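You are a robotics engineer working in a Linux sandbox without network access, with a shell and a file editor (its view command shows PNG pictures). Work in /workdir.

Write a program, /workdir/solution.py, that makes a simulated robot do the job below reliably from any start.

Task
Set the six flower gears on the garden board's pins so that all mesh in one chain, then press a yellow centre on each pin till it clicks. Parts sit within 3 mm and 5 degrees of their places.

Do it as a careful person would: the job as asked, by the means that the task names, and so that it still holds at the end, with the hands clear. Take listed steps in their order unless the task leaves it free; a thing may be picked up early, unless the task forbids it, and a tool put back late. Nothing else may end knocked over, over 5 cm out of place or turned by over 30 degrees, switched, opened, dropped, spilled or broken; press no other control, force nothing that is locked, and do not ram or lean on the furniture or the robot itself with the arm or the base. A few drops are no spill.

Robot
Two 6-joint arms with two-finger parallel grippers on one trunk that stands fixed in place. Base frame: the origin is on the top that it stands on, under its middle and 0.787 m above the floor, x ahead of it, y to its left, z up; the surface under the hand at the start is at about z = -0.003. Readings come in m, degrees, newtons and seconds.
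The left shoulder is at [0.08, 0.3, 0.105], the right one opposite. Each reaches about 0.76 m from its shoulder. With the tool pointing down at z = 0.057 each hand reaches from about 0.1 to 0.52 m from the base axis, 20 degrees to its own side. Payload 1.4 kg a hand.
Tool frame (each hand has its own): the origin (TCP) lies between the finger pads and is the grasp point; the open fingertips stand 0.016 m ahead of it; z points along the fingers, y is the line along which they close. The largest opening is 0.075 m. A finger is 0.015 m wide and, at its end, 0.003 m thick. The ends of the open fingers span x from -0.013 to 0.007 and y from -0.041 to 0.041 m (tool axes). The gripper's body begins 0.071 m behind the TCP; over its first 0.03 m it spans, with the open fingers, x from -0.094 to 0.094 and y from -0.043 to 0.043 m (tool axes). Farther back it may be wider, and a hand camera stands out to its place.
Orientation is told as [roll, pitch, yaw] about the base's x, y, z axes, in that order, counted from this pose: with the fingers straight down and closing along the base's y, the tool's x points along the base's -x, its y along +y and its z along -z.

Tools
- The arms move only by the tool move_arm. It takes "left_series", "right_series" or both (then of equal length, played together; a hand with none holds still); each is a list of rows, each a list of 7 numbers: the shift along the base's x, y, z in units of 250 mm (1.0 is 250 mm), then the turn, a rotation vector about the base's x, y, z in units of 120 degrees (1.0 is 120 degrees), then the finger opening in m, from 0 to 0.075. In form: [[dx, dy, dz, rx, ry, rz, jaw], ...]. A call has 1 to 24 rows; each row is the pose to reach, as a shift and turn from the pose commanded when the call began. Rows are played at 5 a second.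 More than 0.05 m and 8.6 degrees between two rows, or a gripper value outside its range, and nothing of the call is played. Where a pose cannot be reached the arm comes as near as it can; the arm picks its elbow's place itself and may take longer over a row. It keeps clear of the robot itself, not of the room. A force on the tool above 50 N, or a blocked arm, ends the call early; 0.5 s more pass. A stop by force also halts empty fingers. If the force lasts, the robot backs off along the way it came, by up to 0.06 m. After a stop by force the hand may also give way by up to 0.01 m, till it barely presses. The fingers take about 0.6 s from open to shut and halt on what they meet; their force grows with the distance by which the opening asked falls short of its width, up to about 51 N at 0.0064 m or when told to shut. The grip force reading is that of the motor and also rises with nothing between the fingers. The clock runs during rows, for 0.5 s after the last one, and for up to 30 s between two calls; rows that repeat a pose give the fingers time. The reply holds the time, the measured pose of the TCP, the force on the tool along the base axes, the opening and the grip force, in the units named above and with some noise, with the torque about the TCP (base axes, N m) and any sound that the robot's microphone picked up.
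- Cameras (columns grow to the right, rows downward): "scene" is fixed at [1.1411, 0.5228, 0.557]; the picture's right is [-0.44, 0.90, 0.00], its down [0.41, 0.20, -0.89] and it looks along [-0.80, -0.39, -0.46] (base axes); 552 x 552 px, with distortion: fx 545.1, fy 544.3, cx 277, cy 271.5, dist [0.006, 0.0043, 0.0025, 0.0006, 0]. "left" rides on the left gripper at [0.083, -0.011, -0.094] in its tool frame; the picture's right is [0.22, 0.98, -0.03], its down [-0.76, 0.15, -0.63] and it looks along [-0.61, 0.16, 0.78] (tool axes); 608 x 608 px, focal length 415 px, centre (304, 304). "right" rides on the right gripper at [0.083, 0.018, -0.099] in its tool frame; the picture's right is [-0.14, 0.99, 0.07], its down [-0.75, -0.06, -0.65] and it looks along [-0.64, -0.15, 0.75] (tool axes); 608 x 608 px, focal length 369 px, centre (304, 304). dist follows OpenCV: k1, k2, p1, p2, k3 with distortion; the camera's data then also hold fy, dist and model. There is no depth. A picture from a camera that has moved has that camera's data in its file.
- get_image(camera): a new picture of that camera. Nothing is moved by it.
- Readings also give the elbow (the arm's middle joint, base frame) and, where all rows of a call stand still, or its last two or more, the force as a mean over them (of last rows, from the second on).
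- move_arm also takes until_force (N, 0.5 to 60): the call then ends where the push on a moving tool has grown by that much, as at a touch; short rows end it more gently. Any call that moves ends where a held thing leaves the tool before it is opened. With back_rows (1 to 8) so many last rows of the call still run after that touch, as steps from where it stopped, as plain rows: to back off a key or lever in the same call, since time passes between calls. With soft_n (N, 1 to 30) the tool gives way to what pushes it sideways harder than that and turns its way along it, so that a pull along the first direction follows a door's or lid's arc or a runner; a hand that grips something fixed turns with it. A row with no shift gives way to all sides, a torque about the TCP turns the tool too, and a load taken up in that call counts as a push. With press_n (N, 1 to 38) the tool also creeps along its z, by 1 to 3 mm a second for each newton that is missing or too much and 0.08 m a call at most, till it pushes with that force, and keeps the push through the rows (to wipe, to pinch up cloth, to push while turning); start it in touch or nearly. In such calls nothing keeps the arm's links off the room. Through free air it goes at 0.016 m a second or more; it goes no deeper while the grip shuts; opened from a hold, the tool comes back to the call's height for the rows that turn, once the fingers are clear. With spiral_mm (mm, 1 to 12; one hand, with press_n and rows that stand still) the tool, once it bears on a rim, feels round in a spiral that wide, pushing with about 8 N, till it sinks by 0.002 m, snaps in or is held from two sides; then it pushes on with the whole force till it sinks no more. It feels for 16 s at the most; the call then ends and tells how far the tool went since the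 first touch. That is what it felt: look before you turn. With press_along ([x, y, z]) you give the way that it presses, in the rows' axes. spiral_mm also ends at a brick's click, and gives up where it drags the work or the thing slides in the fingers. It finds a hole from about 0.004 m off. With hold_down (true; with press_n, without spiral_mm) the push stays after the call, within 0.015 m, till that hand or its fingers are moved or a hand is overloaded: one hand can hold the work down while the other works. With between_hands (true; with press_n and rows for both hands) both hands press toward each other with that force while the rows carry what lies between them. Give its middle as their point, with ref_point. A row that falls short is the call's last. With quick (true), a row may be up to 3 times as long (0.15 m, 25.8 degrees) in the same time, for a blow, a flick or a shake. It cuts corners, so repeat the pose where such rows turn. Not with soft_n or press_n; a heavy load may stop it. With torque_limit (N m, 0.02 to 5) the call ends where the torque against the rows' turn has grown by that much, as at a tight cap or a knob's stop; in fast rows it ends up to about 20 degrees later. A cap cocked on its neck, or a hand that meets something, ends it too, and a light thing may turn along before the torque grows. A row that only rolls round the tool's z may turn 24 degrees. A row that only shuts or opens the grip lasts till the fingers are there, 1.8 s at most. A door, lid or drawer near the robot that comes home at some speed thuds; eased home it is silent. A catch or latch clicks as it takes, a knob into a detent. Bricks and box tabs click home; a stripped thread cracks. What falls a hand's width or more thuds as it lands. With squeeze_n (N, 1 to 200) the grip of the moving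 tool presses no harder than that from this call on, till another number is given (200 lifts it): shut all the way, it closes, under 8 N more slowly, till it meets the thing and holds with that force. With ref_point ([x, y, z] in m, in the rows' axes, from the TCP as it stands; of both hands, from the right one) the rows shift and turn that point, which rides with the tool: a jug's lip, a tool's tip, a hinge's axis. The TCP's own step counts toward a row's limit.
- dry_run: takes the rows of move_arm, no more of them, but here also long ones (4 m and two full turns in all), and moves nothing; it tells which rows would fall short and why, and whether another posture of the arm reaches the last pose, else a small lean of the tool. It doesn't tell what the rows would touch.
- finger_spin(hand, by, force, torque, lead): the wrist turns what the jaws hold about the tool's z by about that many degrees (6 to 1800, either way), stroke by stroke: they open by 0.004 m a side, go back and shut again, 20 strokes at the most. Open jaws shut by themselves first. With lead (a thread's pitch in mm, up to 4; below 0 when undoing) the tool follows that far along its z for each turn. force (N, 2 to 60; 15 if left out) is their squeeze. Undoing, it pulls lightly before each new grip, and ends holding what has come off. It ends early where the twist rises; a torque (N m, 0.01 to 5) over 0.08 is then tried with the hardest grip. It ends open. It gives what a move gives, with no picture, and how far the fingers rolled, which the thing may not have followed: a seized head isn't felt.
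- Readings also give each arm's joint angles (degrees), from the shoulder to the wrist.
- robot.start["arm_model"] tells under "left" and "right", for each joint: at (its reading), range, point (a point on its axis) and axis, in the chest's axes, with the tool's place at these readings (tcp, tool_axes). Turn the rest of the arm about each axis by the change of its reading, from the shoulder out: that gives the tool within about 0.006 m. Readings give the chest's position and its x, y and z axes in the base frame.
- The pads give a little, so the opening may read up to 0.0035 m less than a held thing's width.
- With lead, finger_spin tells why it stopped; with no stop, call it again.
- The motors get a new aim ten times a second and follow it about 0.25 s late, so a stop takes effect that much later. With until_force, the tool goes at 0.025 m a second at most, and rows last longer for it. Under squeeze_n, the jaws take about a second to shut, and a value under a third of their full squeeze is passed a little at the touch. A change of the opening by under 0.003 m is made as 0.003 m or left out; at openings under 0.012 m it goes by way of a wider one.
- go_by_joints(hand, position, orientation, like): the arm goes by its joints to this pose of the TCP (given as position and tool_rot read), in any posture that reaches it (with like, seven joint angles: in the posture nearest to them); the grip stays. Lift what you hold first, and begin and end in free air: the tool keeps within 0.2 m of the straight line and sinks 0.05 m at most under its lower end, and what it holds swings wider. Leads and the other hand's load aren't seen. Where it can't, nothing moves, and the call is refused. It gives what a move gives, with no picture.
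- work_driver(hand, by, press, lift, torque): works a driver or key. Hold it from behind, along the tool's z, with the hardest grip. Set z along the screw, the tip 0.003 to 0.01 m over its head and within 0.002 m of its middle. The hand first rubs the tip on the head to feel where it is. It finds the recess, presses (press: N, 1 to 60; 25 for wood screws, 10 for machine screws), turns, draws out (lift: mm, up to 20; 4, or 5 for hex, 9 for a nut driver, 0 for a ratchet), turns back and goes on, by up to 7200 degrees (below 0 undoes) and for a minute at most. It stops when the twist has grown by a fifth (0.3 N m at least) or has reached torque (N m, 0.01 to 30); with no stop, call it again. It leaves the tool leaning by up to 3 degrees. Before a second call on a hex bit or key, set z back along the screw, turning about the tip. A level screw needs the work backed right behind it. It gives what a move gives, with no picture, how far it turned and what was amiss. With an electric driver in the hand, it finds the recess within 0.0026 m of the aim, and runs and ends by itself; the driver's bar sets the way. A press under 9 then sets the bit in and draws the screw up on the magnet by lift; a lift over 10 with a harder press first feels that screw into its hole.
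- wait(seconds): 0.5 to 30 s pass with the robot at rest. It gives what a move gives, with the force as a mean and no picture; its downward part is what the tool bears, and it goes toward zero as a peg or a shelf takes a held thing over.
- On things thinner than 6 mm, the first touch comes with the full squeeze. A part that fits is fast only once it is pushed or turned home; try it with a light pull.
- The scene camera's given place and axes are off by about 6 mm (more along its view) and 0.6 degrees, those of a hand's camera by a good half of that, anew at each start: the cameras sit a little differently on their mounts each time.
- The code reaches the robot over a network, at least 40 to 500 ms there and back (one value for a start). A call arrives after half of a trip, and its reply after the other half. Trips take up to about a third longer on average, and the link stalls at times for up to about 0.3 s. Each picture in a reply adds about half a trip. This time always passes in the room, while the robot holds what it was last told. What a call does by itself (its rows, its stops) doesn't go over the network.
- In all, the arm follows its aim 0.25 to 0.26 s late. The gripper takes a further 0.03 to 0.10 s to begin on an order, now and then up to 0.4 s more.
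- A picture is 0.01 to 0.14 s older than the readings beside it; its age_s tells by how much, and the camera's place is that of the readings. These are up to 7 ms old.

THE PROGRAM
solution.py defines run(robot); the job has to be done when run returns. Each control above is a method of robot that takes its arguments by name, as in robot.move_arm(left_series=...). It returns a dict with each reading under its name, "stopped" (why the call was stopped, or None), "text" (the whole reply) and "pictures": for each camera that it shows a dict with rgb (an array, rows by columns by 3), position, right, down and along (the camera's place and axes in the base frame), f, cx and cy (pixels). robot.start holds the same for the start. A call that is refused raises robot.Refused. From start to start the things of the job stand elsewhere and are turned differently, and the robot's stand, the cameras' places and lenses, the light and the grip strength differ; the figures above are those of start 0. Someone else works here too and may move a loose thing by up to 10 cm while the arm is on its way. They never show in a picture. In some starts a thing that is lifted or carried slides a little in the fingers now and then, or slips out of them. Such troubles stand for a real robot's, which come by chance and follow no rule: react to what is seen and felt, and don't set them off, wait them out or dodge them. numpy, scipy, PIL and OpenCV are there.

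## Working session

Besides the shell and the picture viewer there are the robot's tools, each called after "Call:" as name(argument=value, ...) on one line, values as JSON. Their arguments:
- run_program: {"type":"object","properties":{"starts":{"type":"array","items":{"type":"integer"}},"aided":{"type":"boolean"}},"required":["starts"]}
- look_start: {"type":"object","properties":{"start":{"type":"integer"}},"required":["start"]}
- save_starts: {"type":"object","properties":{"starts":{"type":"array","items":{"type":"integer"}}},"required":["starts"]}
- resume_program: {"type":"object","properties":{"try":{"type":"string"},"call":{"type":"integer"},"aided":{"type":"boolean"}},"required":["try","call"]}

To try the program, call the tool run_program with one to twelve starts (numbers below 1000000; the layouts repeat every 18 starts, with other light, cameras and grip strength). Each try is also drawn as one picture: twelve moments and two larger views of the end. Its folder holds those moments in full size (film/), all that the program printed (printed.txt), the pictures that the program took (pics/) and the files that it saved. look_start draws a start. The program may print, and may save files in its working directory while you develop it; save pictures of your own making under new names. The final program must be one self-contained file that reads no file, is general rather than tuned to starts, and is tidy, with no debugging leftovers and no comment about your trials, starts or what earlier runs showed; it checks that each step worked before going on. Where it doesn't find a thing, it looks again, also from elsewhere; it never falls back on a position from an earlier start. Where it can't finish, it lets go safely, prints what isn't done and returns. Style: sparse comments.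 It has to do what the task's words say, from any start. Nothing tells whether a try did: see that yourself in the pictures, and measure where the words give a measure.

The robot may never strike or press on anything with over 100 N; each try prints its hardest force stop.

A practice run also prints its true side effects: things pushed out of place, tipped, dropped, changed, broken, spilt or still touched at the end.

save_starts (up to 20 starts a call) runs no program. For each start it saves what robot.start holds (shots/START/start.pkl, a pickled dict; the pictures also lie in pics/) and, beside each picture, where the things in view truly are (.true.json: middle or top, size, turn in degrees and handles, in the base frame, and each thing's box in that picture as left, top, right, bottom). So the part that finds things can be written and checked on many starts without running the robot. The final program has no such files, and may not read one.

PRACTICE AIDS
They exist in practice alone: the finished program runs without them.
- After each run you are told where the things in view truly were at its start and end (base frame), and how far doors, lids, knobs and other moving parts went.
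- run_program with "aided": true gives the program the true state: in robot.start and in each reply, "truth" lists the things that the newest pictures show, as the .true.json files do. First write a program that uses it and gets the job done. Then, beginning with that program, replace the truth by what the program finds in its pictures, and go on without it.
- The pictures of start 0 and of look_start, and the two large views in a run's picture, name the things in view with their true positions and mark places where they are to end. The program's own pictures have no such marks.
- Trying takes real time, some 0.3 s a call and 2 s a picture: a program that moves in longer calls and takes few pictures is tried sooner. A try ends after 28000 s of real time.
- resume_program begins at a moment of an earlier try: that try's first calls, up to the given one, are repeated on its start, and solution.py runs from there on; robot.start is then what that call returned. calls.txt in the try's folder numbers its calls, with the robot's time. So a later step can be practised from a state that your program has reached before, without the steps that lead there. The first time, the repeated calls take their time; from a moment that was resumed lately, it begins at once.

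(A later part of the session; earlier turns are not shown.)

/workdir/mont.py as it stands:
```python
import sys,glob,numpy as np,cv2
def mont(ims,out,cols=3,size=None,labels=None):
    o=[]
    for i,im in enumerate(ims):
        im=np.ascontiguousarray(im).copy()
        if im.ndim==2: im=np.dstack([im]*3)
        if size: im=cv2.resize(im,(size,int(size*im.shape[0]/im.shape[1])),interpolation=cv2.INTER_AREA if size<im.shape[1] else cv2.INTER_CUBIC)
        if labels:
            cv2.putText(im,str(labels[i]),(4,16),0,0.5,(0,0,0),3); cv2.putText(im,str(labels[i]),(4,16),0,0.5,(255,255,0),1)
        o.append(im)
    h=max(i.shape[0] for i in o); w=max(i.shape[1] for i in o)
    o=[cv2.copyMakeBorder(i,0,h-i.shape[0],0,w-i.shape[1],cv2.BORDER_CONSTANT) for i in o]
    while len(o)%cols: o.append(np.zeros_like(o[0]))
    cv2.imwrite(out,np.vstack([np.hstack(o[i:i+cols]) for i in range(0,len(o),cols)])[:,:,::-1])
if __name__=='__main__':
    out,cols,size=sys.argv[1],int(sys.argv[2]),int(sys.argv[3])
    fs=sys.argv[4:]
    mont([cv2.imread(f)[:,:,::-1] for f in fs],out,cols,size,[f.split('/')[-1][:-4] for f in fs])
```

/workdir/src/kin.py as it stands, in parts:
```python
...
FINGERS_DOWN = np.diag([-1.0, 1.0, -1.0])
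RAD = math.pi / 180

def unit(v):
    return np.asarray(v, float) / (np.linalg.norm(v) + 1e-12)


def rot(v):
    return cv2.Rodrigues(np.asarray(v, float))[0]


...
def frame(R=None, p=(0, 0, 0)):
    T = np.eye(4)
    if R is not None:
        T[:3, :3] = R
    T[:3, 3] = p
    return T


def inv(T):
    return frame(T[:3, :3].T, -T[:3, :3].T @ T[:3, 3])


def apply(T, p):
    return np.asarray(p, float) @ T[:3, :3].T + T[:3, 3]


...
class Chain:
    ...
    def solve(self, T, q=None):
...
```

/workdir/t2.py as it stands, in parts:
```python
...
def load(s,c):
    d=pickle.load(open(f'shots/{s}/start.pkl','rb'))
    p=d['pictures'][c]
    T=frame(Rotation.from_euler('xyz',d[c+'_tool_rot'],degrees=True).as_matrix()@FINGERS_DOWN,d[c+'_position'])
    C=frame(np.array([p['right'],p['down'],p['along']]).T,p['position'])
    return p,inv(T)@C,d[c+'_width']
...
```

Call:
run_program(starts=[4,7,13,27], aided=true)

```text
start 4: the program ran to its end; ended at 219 s after 195 calls; force stops 0; side effects: none; picture: runs/009_start4/film.png
truly, at the start (base frame, m): garden board middle [0.296, -0.028, 0.021], turned 79.0 degrees; red flower gear middle [0.21, -0.362, 0.014], turned -153.0 degrees; blue flower gear middle [0.3, 0.234, 0.007], turned -119.0 degrees; orange flower gear middle [0.353, 0.348, 0.007], turned 150.0 degrees; white flower gear middle [0.208, -0.228, 0.007], turned 89.0 degrees; pink flower gear middle [0.305, -0.332, 0.007], turned -149.0 degrees; purple flower gear middle [0.462, 0.315, 0.007], turned -99.0 degrees; flower centre middle [0.229, -0.473, 0.0], turned -124.0 degrees; flower centre middle [0.297, -0.271, 0.005], turned -64.0 degrees; flower centre middle [0.351, -0.289, 0.005], turned 101.0 degrees; flower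 centre middle [0.403, 0.264, 0.005], turned 36.0 degrees; flower centre middle [0.36, 0.191, 0.005], turned 150.0 degrees; flower centre middle [0.448, 0.185, 0.005], turned 138.0 degrees; activity tray middle [0.4, 0.28, -0.002], turned 76.0 degrees; activity tray middle [0.255, -0.329, -0.002], turned 77.0 degrees; model tower middle [0.643, 0.426, 0.077], turned -131.0 degrees
truly, at the end (base frame, m): garden board middle [0.296, -0.028, 0.021], turned 79.0 degrees; red flower gear middle [0.21, -0.362, 0.014], turned -153.0 degrees; blue flower gear middle [0.3, 0.234, 0.007], turned -119.0 degrees; orange flower gear middle [0.353, 0.348, 0.007], turned 150.0 degrees; white flower gear middle [0.208, -0.228, 0.007], turned 89.0 degrees; pink flower gear middle [0.305, -0.332, 0.007], turned -149.0 degrees; purple flower gear middle [0.462, 0.315, 0.007], turned -99.0 degrees; flower centre middle [0.229, -0.473, 0.0], turned -124.0 degrees; flower centre middle [0.297, -0.271, 0.005], turned -64.0 degrees; flower centre middle [0.351, -0.289, 0.005], turned 101.0 degrees; flower centre middle [0.403, 0.264, 0.005], turned 36.0 degrees; flower centre middle [0.36, 0.191, 0.005], turned 150.0 degrees; flower centre middle [0.448, 0.185, 0.005], turned 138.0 degrees; purple pyjama top middle [0.363, 0.657, -0.006], its own corners (two of the hem, then the upper outer ends) [[0.57, 0.417, -0.006], [0.66, 0.77, -0.005], [0.307, 0.954, -0.005], [0.173, 0.422, -0.005]], the middle of its top edge [0.146, 0.712, -0.006], 100% lying open; activity tray middle [0.255, -0.329, -0.002], turned 77.0 degrees; activity tray middle [0.4, 0.28, -0.002], turned 76.0 degrees
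   extra {'right hand out of reach, approached as far as the arm can': "row 1 (row 1: the arm would meet the robot's body; short by 0.029 m and 1.0 degrees)"}
   extra {'right hand out of reach, approached as far as the arm can': "row 1 (row 1: the arm would meet the robot's body; short by 0.017 m and 6.0 degrees)"}
   extra {'right hand out of reach, approached as far as the arm can': "row 1 (row 1: the arm would meet the robot's body; short by 0.018 m and 6.0 degrees)"}
   extra {'right hand out of reach, approached as far as the arm can': "row 1 (row 1: the arm would meet the robot's body; short by 0.016 m and 6.0 degrees)"}

start 7: the program ran to its end; ended at 168 s after 195 calls; force stops 0; side effects: none; picture: runs/009_start7/film.png
truly, at the start (base frame, m): garden board middle [0.386, 0.062, 0.026], turned 7.0 degrees; red flower gear middle [0.303, 0.47, 0.019], turned -71.0 degrees; blue flower gear middle [0.381, -0.143, 0.013], turned 81.0 degrees; orange flower gear middle [0.416, -0.217, 0.013], turned 10.0 degrees; white flower gear middle [0.315, 0.344, 0.013], turned 12.0 degrees; pink flower gear middle [0.185, 0.432, 0.013], turned -68.0 degrees; purple flower gear middle [0.301, -0.292, 0.013], turned -62.0 degrees; flower centre middle [0.168, 0.37, 0.011], turned -179.0 degrees; flower centre middle [0.265, 0.325, 0.011], turned 119.0 degrees; flower centre middle [0.192, 0.34, 0.011], turned 11.0 degrees; flower centre middle [0.338, -0.208, 0.011], turned -28.0 degrees; flower centre middle [0.325, -0.143, 0.011], turned 149.0 degrees; flower centre middle [0.266, -0.199, 0.011], turned -46.0 degrees; activity tray middle [0.345, -0.233, 0.004], turned -81.0 degrees; seeds tin middle [0.559, 0.398, 0.055], turned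 20.0 degrees; activity tray middle [0.254, 0.412, 0.004], turned -82.0 degrees
truly, at the end (base frame, m): garden board middle [0.386, 0.062, 0.026], turned 7.0 degrees; red flower gear middle [0.303, 0.47, 0.019], turned -71.0 degrees; blue flower gear middle [0.381, -0.143, 0.013], turned 81.0 degrees; orange flower gear middle [0.416, -0.217, 0.013], turned 10.0 degrees; white flower gear middle [0.315, 0.344, 0.013], turned 12.0 degrees; pink flower gear middle [0.185, 0.432, 0.013], turned -68.0 degrees; purple flower gear middle [0.301, -0.292, 0.013], turned -62.0 degrees; flower centre middle [0.168, 0.37, 0.011], turned -179.0 degrees; flower centre middle [0.265, 0.325, 0.011], turned 119.0 degrees; flower centre middle [0.192, 0.34, 0.011], turned 11.0 degrees; flower centre middle [0.338, -0.208, 0.011], turned -28.0 degrees; flower centre middle [0.325, -0.143, 0.011], turned 149.0 degrees; flower centre middle [0.266, -0.199, 0.011], turned -46.0 degrees; activity tray middle [0.254, 0.412, 0.004], turned -82.0 degrees; model tower middle [0.499, 0.544, 0.083], turned -9.0 degrees; purple pyjama top middle [0.531, -0.584, 0.001], its own corners (two of the hem, then the upper outer ends) [[0.245, -0.446, 0.0], [0.304, -0.806, 0.001], [0.701, -0.834, 0.001], [0.612, -0.292, 0.001]], the middle of its top edge [0.752, -0.548, 0.0], 100% lying open
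   extra {'left hand out of reach, approached as far as the arm can': "row 1 (row 1: the arm would meet the robot's body; short by 0.013 m and 0.0 degrees)"}
   extra {'left hand out of reach, approached as far as the arm can': "row 1 (row 1: the arm would meet the robot's body; short by 0.022 m and 5.0 degrees)"}
   extra {'left hand out of reach, approached as far as the arm can': "row 1 (row 1: the arm would meet the robot's body; short by 0.024 m and 5.0 degrees)"}
   extra {'left hand out of reach, approached as far as the arm can': "row 1 (row 1: the arm would meet the robot's body; short by 0.022 m and 5.0 degrees)"}

start 13: the program ran to its end; ended at 181 s after 195 calls; force stops 0; side effects: none; picture: runs/009_start13/film.png
truly, at the start (base frame, m): garden board middle [0.358, 0.031, 0.024], turned -162.0 degrees; red flower gear middle [0.356, 0.361, 0.017], turned -89.0 degrees; blue flower gear middle [0.425, -0.165, 0.01], turned -50.0 degrees; orange flower gear middle [0.397, -0.302, 0.01], turned -16.0 degrees; white flower gear middle [0.325, 0.279, 0.01], turned -92.0 degrees; pink flower gear middle [0.264, 0.409, 0.01], turned -117.0 degrees; purple flower gear middle [0.279, -0.296, 0.01], turned 95.0 degrees; flower centre middle [0.315, 0.53, 0.004], turned 34.0 degrees; flower centre middle [0.398, 0.282, 0.008], turned -93.0 degrees; flower centre middle [0.249, 0.317, 0.008], turned -27.0 degrees; flower centre middle [0.276, -0.203, 0.008], turned 97.0 degrees; flower centre middle [0.321, -0.17, 0.008], turned -34.0 degrees; flower centre middle [0.273, -0.148, 0.008], turned 105.0 degrees; activity tray middle [0.333, -0.245, 0.001], turned -90.0 degrees; activity tray middle [0.318, 0.36, 0.001], turned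 -86.0 degrees; purple pyjama top middle [0.463, -0.606, -0.003], its own corners (two of the hem, then the upper outer ends) [[0.204, -0.423, -0.003], [0.203, -0.788, -0.002], [0.59, -0.88, -0.002], [0.591, -0.331, -0.002]], the middle of its top edge [0.687, -0.606, -0.003], 100% lying open
truly, at the end (base frame, m): garden board middle [0.358, 0.031, 0.024], turned -162.0 degrees; red flower gear middle [0.356, 0.361, 0.017], turned -89.0 degrees; blue flower gear middle [0.425, -0.165, 0.01], turned -50.0 degrees; orange flower gear middle [0.397, -0.302, 0.01], turned -16.0 degrees; white flower gear middle [0.325, 0.279, 0.01], turned -92.0 degrees; pink flower gear middle [0.264, 0.409, 0.01], turned -117.0 degrees; purple flower gear middle [0.279, -0.296, 0.01], turned 95.0 degrees; flower centre middle [0.315, 0.53, 0.004], turned 34.0 degrees; flower centre middle [0.398, 0.282, 0.008], turned -93.0 degrees; flower centre middle [0.249, 0.317, 0.008], turned -27.0 degrees; flower centre middle [0.276, -0.203, 0.008], turned 97.0 degrees; flower centre middle [0.321, -0.17, 0.008], turned -34.0 degrees; flower centre middle [0.273, -0.148, 0.008], turned 105.0 degrees; purple pyjama top middle [0.463, -0.606, -0.003], its own corners (two of the hem, then the upper outer ends) [[0.204, -0.423, -0.003], [0.203, -0.788, -0.002], [0.59, -0.88, -0.002], [0.591, -0.331, -0.002]], the middle of its top edge [0.687, -0.606, -0.003], 100% lying open; activity tray middle [0.318, 0.36, 0.001], turned -86.0 degrees; activity tray middle [0.333, -0.245, 0.001], turned -90.0 degrees

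start 27: the program ran to its end; ended at 168 s after 195 calls; force stops 0; side effects: none; picture: runs/009_start27/film.png
truly, at the start (base frame, m): garden board middle [0.432, 0.104, 0.027], turned -11.0 degrees; red flower gear middle [0.445, 0.47, 0.02], turned 163.0 degrees; blue flower gear middle [0.311, 0.542, 0.013], turned -59.0 degrees; orange flower gear middle [0.386, -0.223, 0.013], turned -27.0 degrees; white flower gear middle [0.416, 0.363, 0.013], turned -122.0 degrees; pink flower gear middle [0.412, -0.108, 0.013], turned -125.0 degrees; purple flower gear middle [0.293, -0.188, 0.013], turned 150.0 degrees; flower centre middle [0.348, 0.428, 0.011], turned -37.0 degrees; flower centre middle [0.273, 0.409, 0.011], turned 53.0 degrees; flower centre middle [0.269, 0.473, 0.011], turned 30.0 degrees; flower centre middle [0.304, -0.127, 0.011], turned -168.0 degrees; flower centre middle [0.345, -0.149, 0.011], turned 140.0 degrees; flower centre middle [0.334, -0.086, 0.011], turned -123.0 degrees; activity tray middle [0.336, -0.158, 0.004], turned -101.0 degrees; activity tray middle [0.366, 0.461, 0.004], turned -104.0 degrees; purple pyjama top middle [0.456, -0.54, 0.0], its own corners (two of the hem, then the upper outer ends) [[0.202, -0.35, -0.001], [0.191, -0.714, 0.0], [0.574, -0.818, 0.0], [0.591, -0.269, 0.0]], the middle of its top edge [0.68, -0.547, -0.001], 100% lying open
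truly, at the end (base frame, m): garden board middle [0.432, 0.104, 0.027], turned -11.0 degrees; red flower gear middle [0.445, 0.47, 0.02], turned 163.0 degrees; blue flower gear middle [0.311, 0.542, 0.013], turned -59.0 degrees; orange flower gear middle [0.386, -0.223, 0.013], turned -27.0 degrees; white flower gear middle [0.416, 0.363, 0.013], turned -122.0 degrees; pink flower gear middle [0.412, -0.108, 0.013], turned -125.0 degrees; purple flower gear middle [0.293, -0.188, 0.013], turned 150.0 degrees; flower centre middle [0.348, 0.428, 0.011], turned -37.0 degrees; flower centre middle [0.273, 0.409, 0.011], turned 53.0 degrees; flower centre middle [0.269, 0.473, 0.011], turned 30.0 degrees; flower centre middle [0.304, -0.127, 0.011], turned -168.0 degrees; flower centre middle [0.345, -0.149, 0.011], turned 140.0 degrees; flower centre middle [0.334, -0.086, 0.011], turned -123.0 degrees; seeds tin middle [0.15, 0.57, 0.054], turned 67.0 degrees; activity tray middle [0.366, 0.461, 0.004], turned -104.0 degrees; purple pyjama top middle [0.456, -0.54, 0.0], its own corners (two of the hem, then the upper outer ends) [[0.202, -0.35, -0.001], [0.191, -0.714, 0.0], [0.574, -0.818, 0.0], [0.591, -0.269, 0.0]], the middle of its top edge [0.68, -0.547, -0.001], 100% lying open
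```

```bash
cd /workdir && python3 -c "
import pickle,numpy as np
from mont import mont
L=pickle.load(open('runs/009_start7/log.pkl','rb'))['log']
S=[l for l in L if l['tag']=='sweep']
mont([l['pic']['rgb'] for l in S],'v/a.png',5,330,[l['side'][0]+str(l['q'][0]) for l in S])
"
```

```text
(no output)
```

View /workdir/v/a.png

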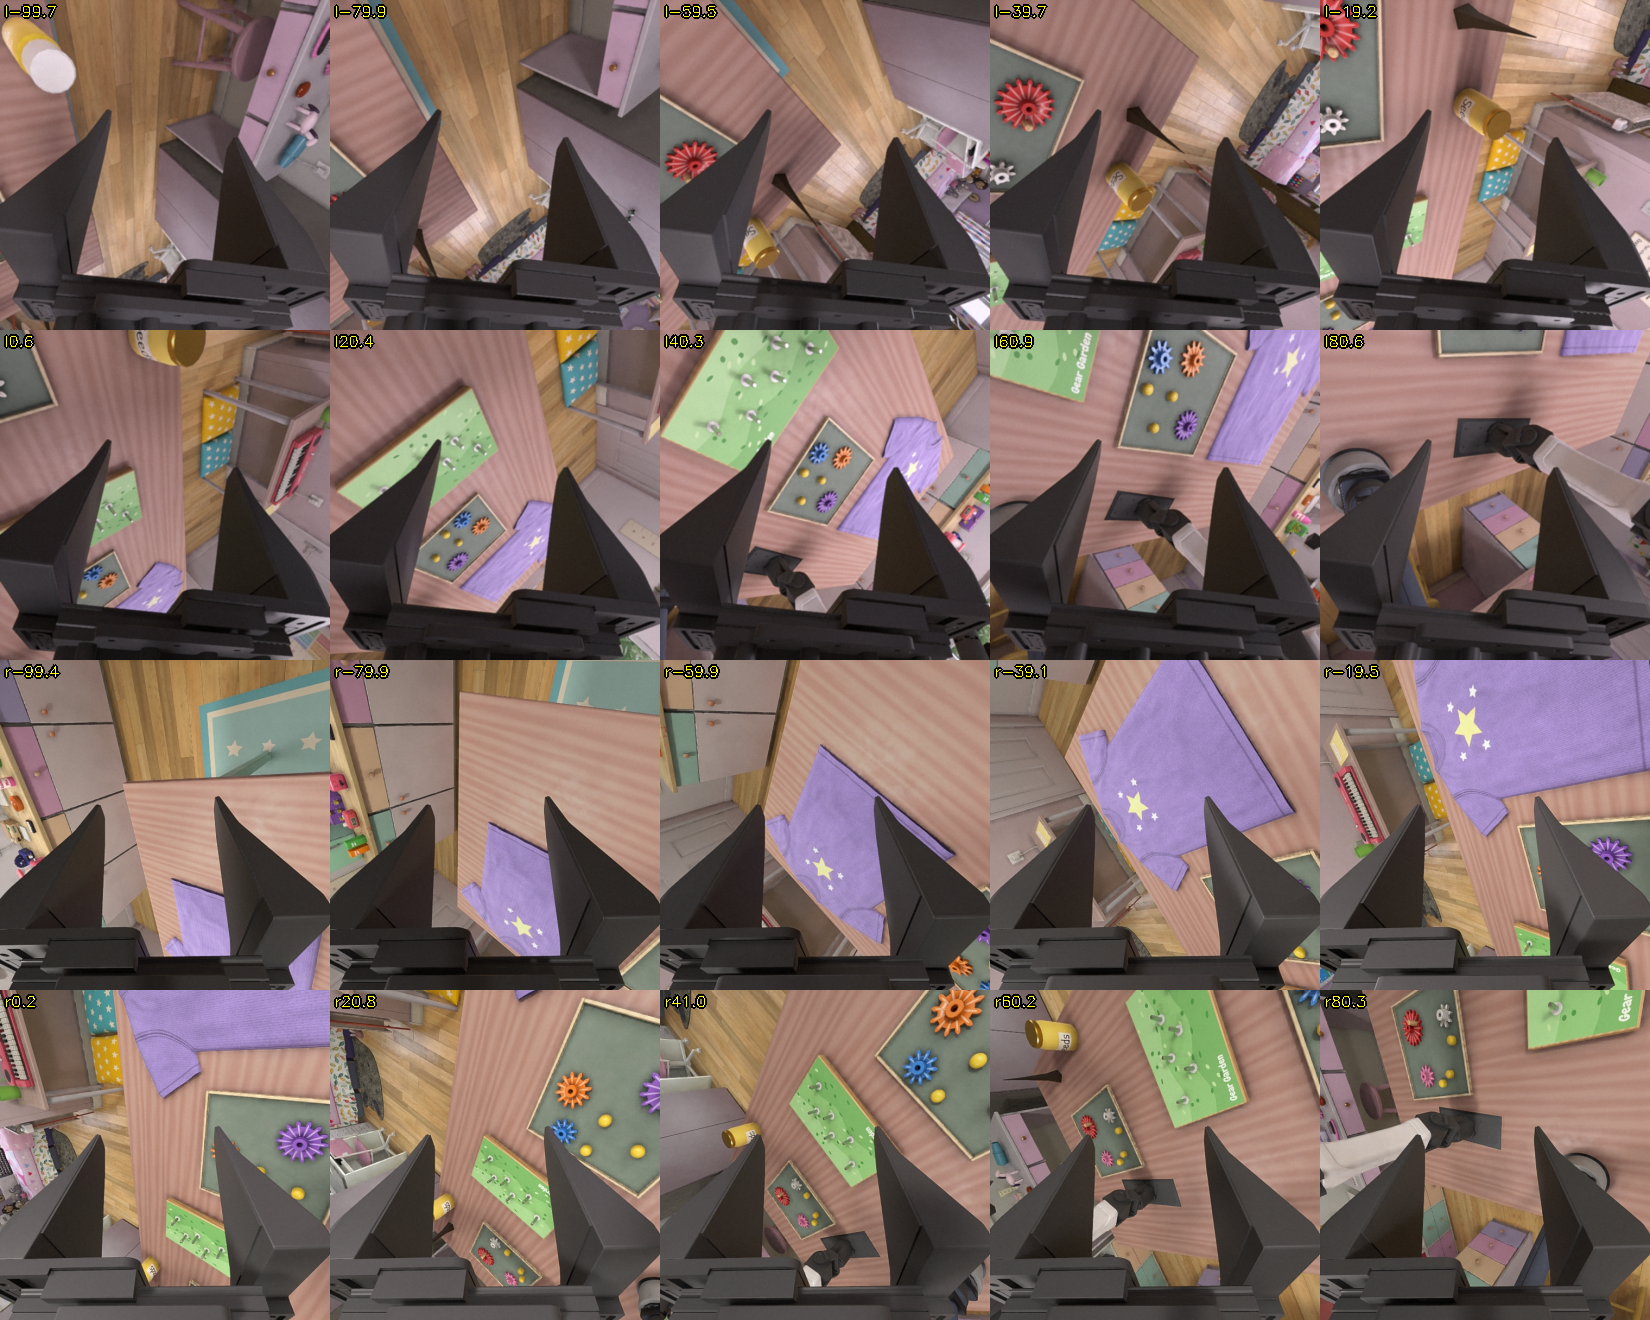

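```bash
cd /workdir && cat > src/view.py <<'E'


# ---------------------------------------------------------------- pictures

def fit(residuals, x, rounds=6, eps=1e-5):
    """Gauss-Newton; residuals(x) gives (data under a Cauchy loss, priors)."""
    x = np.array(x, float)
    for _ in range(rounds):
        data, prior = residuals(x)
        r = np.r_[data, prior]
        J = np.array([np.concatenate(residuals(x + d)) - r for d in np.eye(len(x)) * eps]).T / eps
        w = np.r_[1 / (1 + (data / 2) ** 2), np.ones(len(prior))]
        H = J.T @ (J * w[:, None]) + 1e-9 * np.eye(len(x))
        step = np.linalg.solve(H, -J.T @ (w * r))
        x += step
        if step @ H @ step < 0.01:
            break
    return x, np.linalg.inv(H)


def nudged(T, x):
    return T @ frame(rot(x[3:6]), x[:3])


def sample(image, uv):
    flat = np.nan_to_num(uv.reshape(-1, 2)).astype(np.float32)
    count = len(flat)
    grid = np.zeros((count // 1024 + 1, 1024, 2), np.float32)
    grid.reshape(-1, 2)[:count] = flat
    out = cv2.remap(image, grid, None, cv2.INTER_LINEAR, borderMode=cv2.BORDER_REPLICATE)
    return out.reshape((-1,) + image.shape[2:])[:count].reshape(uv.shape[:-1] + image.shape[2:])


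def peak(response, steps, reach=1.5):
    """Sub-pixel place and height of the maximum along the last axis."""
    top = response.max(-1, keepdims=True)
    near = np.abs(steps - steps[response.argmax(-1)][..., None]) <= reach
    w = np.maximum(response - 0.6 * top, 0) * near + 1e-9 * near
    return (w * steps).sum(-1) / w.sum(-1), top[..., 0]


def blur(image, sigma):
    return cv2.GaussianBlur(image, (0, 0), sigma)


def grow(mask, radius):
    disc = cv2.getStructuringElement(cv2.MORPH_ELLIPSE, (2 * radius + 1,) * 2)
    return cv2.dilate(mask.astype(np.uint8), disc) > 0


def shrink(mask, radius):
    return ~grow(~mask, radius)


def circle(count, start=0.0):
    a = start + np.arange(count) * 2 * math.pi / count
    return np.c_[np.cos(a), np.sin(a), np.zeros(count)]


def box(xs, ys, zs):
    return np.array([[x, y, z] for x in xs for y in ys for z in zs], float)


def flat3(xy, z=0.0):
    xy = np.asarray(xy, float)[..., :2]
    return np.concatenate([xy, np.full(xy.shape[:-1] + (1,), z)], -1)


class View:
    def __init__(self, picture):
        self.rgb = np.ascontiguousarray(picture["rgb"], np.uint8)
        self.size = np.array(self.rgb.shape[1::-1])
        self.f = np.array([picture["f"], picture.get("fy", picture["f"])])
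        self.centre = np.array([picture["cx"], picture["cy"]]) - 0.5
        u, _, vt = np.linalg.svd(np.array([picture["right"], picture["down"], picture["along"]]).T)
        self.pose = frame(u @ vt, picture["position"])
        self.smooth = blur(self.rgb.astype(np.float32), 0.7)
        self.clear = np.ones(self.rgb.shape[:2], bool)
        self.hue, self.sat, self.val = cv2.split(cv2.cvtColor(blur(self.smooth, 0.8), cv2.COLOR_RGB2HSV))

    def pixels(self, p):
        return self.f * p[..., :2] / np.maximum(p[..., 2:], 1e-3) + self.centre

    def project(self, p):
        return self.pixels(apply(inv(self.pose), p))

    def rays(self, uv):
        return flat3((np.asarray(uv, float) - self.centre) / self.f, 1.0)

    def on_plane(self, uv, z, pose=None):
        pose = self.pose if pose is None else pose
        d = self.rays(uv) @ pose[:3, :3].T
        return pose[:3, 3] + d * (z - pose[2, 3]) / np.minimum(d[..., 2:], -1e-3)

    def lookup(self, mask, uv, margin=2):
        inside = ((uv >= margin) & (uv <= self.size - 1 - margin)).all(-1)
        ij = np.clip(np.round(uv), 0, self.size - 1).astype(int)
        return inside & mask[ij[..., 1], ij[..., 0]]

    def sees(self, uv, margin=2):
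        return self.lookup(self.clear, uv, margin)

    def cover(self, hulls):
        """Mask of convex bodies, each given by its corners in the camera's frame."""
        mask = np.zeros(self.rgb.shape[:2], np.uint8)
        for hull in hulls:
            hull = hull[hull[:, 2] > 0.01]
            if len(hull) > 2:
                cv2.fillConvexPoly(mask, cv2.convexHull(np.round(self.pixels(hull)).astype(np.int32)), 1)
        return mask > 0

    def normals(self, p, tangent):
        uv = self.pixels(p)
        t = self.pixels(p + 1e-4 * tangent) - uv
        t /= np.linalg.norm(t, axis=-1, keepdims=True) + 1e-12
        return uv, np.stack([t[..., 1], -t[..., 0]], -1)


# ---------------------------------------------------------------- the gripper in its own camera

FINGER_OUTLINE = np.array([[-33.4, 0.75, -15], [-7, 0, 16.5], [5.25, 0, 15.5], [5.25, 2.5, 16.1], [5.1, 6.3, -4]]) * MM
FINGER_SECTIONS = [(16.5, -7, 5.5, 3), (-14, -33, 6, 9), (-50, -58, 9, 30), (-75, -65, 12, 33)]


def gripper_hulls(width):
    sections = [box((back, front), (0, thick), (z,)) * MM + [0, width / 2, 0]
                for z, back, front, thick in FINGER_SECTIONS]
    fingers = [np.vstack(pair) * [1, side, 1] for pair in zip(sections, sections[1:]) for side in (1, -1)]
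    return fingers + [box((-0.07, 0.012), (-0.05, 0.05), (-0.066, -0.12))]


def find_mount(view, mount, width):
    """The camera's true place on the gripper, from the outline of the fingers."""
    shares = [np.linspace(0.1, 0.9, n)[:, None] for n in (14, 6, 4, 12)]
    pieces = list(zip(FINGER_OUTLINE, FINGER_OUTLINE[1:], shares))
    outline = np.vstack([a + t * (b - a) for a, b, t in pieces]) + [0, width / 2, 0]
    tangent = np.vstack([unit(b - a) + 0 * t for a, b, t in pieces])
    outline, tangent = np.array([outline, outline * [1, -1, 1]]), np.array([tangent, tangent * [-1, 1, -1]])
    grey = view.smooth.mean(2)
    level = np.log(grey + 20)
    shifts = np.mgrid[-26:27, -26:27].reshape(2, -1).T[:, None]
    steps = np.arange(-4, 4.1, 0.25)
    x = np.zeros(6)
    for coarse in (True, False, False):
        to_camera = inv(nudged(mount, x))
        uv, n = view.normals(apply(to_camera, outline), tangent @ to_camera[:3, :3].T)
        for k in range(2 if coarse else 0):
            contrast = sample(level, uv[k] + shifts + 2 * n[k]) - sample(level, uv[k] + shifts - 2 * n[k])
            uv[k] += shifts[np.minimum(contrast, 0.5).sum(1).argmax()]
        line = uv[..., None, :] + steps[:, None] * n[..., None, :]
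        offset, _ = peak(sample(grey, line + 0.7 * n[..., None, :]) - sample(grey, line - 0.7 * n[..., None, :]), steps)
        edge = uv + offset[..., None] * n

        def residuals(y):
            miss = ((view.pixels(apply(inv(nudged(mount, y)), outline)) - edge) * n).sum(-1)
            return miss.ravel() / 0.5, y / [0.003, 0.003, 0.005, 0.006, 0.006, 0.006]

        x, _ = fit(residuals, x)
    return nudged(mount, x), np.abs(residuals(x)[0]).mean() < 1.2
E
sed -i 's/^RAD = math.pi \/ 180/RAD = math.pi \/ 180\nMM = 0.001/' src/kin.py
cat > lib.py <<'E'
import pickle,glob,os,time,sys
from mont import mont
for _n in ('kin','view','board','parts','arm','room','job'):
    if os.path.exists(f'/workdir/src/{_n}.py'): exec(compile(open(f'/workdir/src/{_n}.py').read(),f'src/{_n}.py','exec'))
np.set_printoptions(precision=2,suppress=True,linewidth=170)
def probe(run):
    D=pickle.load(open(f'runs/{run}/log.pkl','rb')); L=D['log']; M={}
    for l in L:
        if l['tag']=='scene': continue
        if l['tag']=='start':
            v=View(l['pic'])
            m0=inv(l['T'])@v.pose; m,ok=find_mount(v,m0,l['width']); M[l['side']]=(m0,m)
            assert ok
        l['M']=M[l['side']]
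    return L
def mkview(l):
    v=View(l['pic']); m0,m=l['M']
    v.tool=v.pose@inv(m0); v.pose=v.tool@m; v.mount=m
    v.clear=~grow(v.cover([apply(inv(m),h) for h in gripper_hulls(l['width'])]),3)
    return v
def outline(im,mask,col=(255,0,0)):
    cs,_=cv2.findContours(mask.astype('uint8'),cv2.RETR_LIST,cv2.CHAIN_APPROX_NONE); cv2.drawContours(im,cs,-1,col,1); return im
E
cat > t4.py <<'E'
from lib import *
ims=[]
for run in ('009_start4','009_start7','009_start13','009_start27'):
    L=probe(run)
    B=[l for l in L if l['tag']=='board']
    for l in (B[3],B[10],B[24]):
        v=mkview(l); ims.append(outline(v.rgb.copy(),v.clear))
        g=(v.hue>70)&(v.hue<140)&(v.sat>0.25)&v.clear
        print(np.percentile(v.hue[g],[2,50,98]),np.percentile(v.sat[g],[2,50,98]),np.percentile(v.val[g],[2,50,98]))
mont(ims,'v/a.png',4,420)
E
python3 t4.py
```

```text
[ 82.36  92.19 104.23] [0.25 0.29 0.36] [157.17 211.16 226.32]
[ 86.24  92.75 105.61] [0.25 0.3  0.38] [163.97 210.52 221.99]
[ 92.83 100.49 106.79] [0.26 0.34 0.41] [160.58 232.22 254.42]
[ 92.38  99.89 110.49] [0.25 0.28 0.35] [153.69 205.74 220.69]
[ 91.25 100.69 109.91] [0.26 0.29 0.36] [150.45 202.63 216.05]
[ 85.85  97.78 106.17] [0.3  0.39 0.5 ] [137.55 186.83 207.02]
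[ 86.96 103.01 109.26] [0.26 0.38 0.47] [148.28 199.69 228.15]
[ 87.06 103.61 111.17] [0.27 0.36 0.43] [147.86 205.28 227.84]
[ 88.85 100.1  107.44] [0.29 0.39 0.48] [163.15 206.58 234.59]
[ 85.92  97.45 106.65] [0.3  0.36 0.41] [119.82 164.   209.84]
[ 86.42  98.8  106.82] [0.3  0.37 0.43] [120.73 158.91 191.71]
[77.95 90.73 99.23] [0.27 0.35 0.42] [126.61 172.03 202.95]
```

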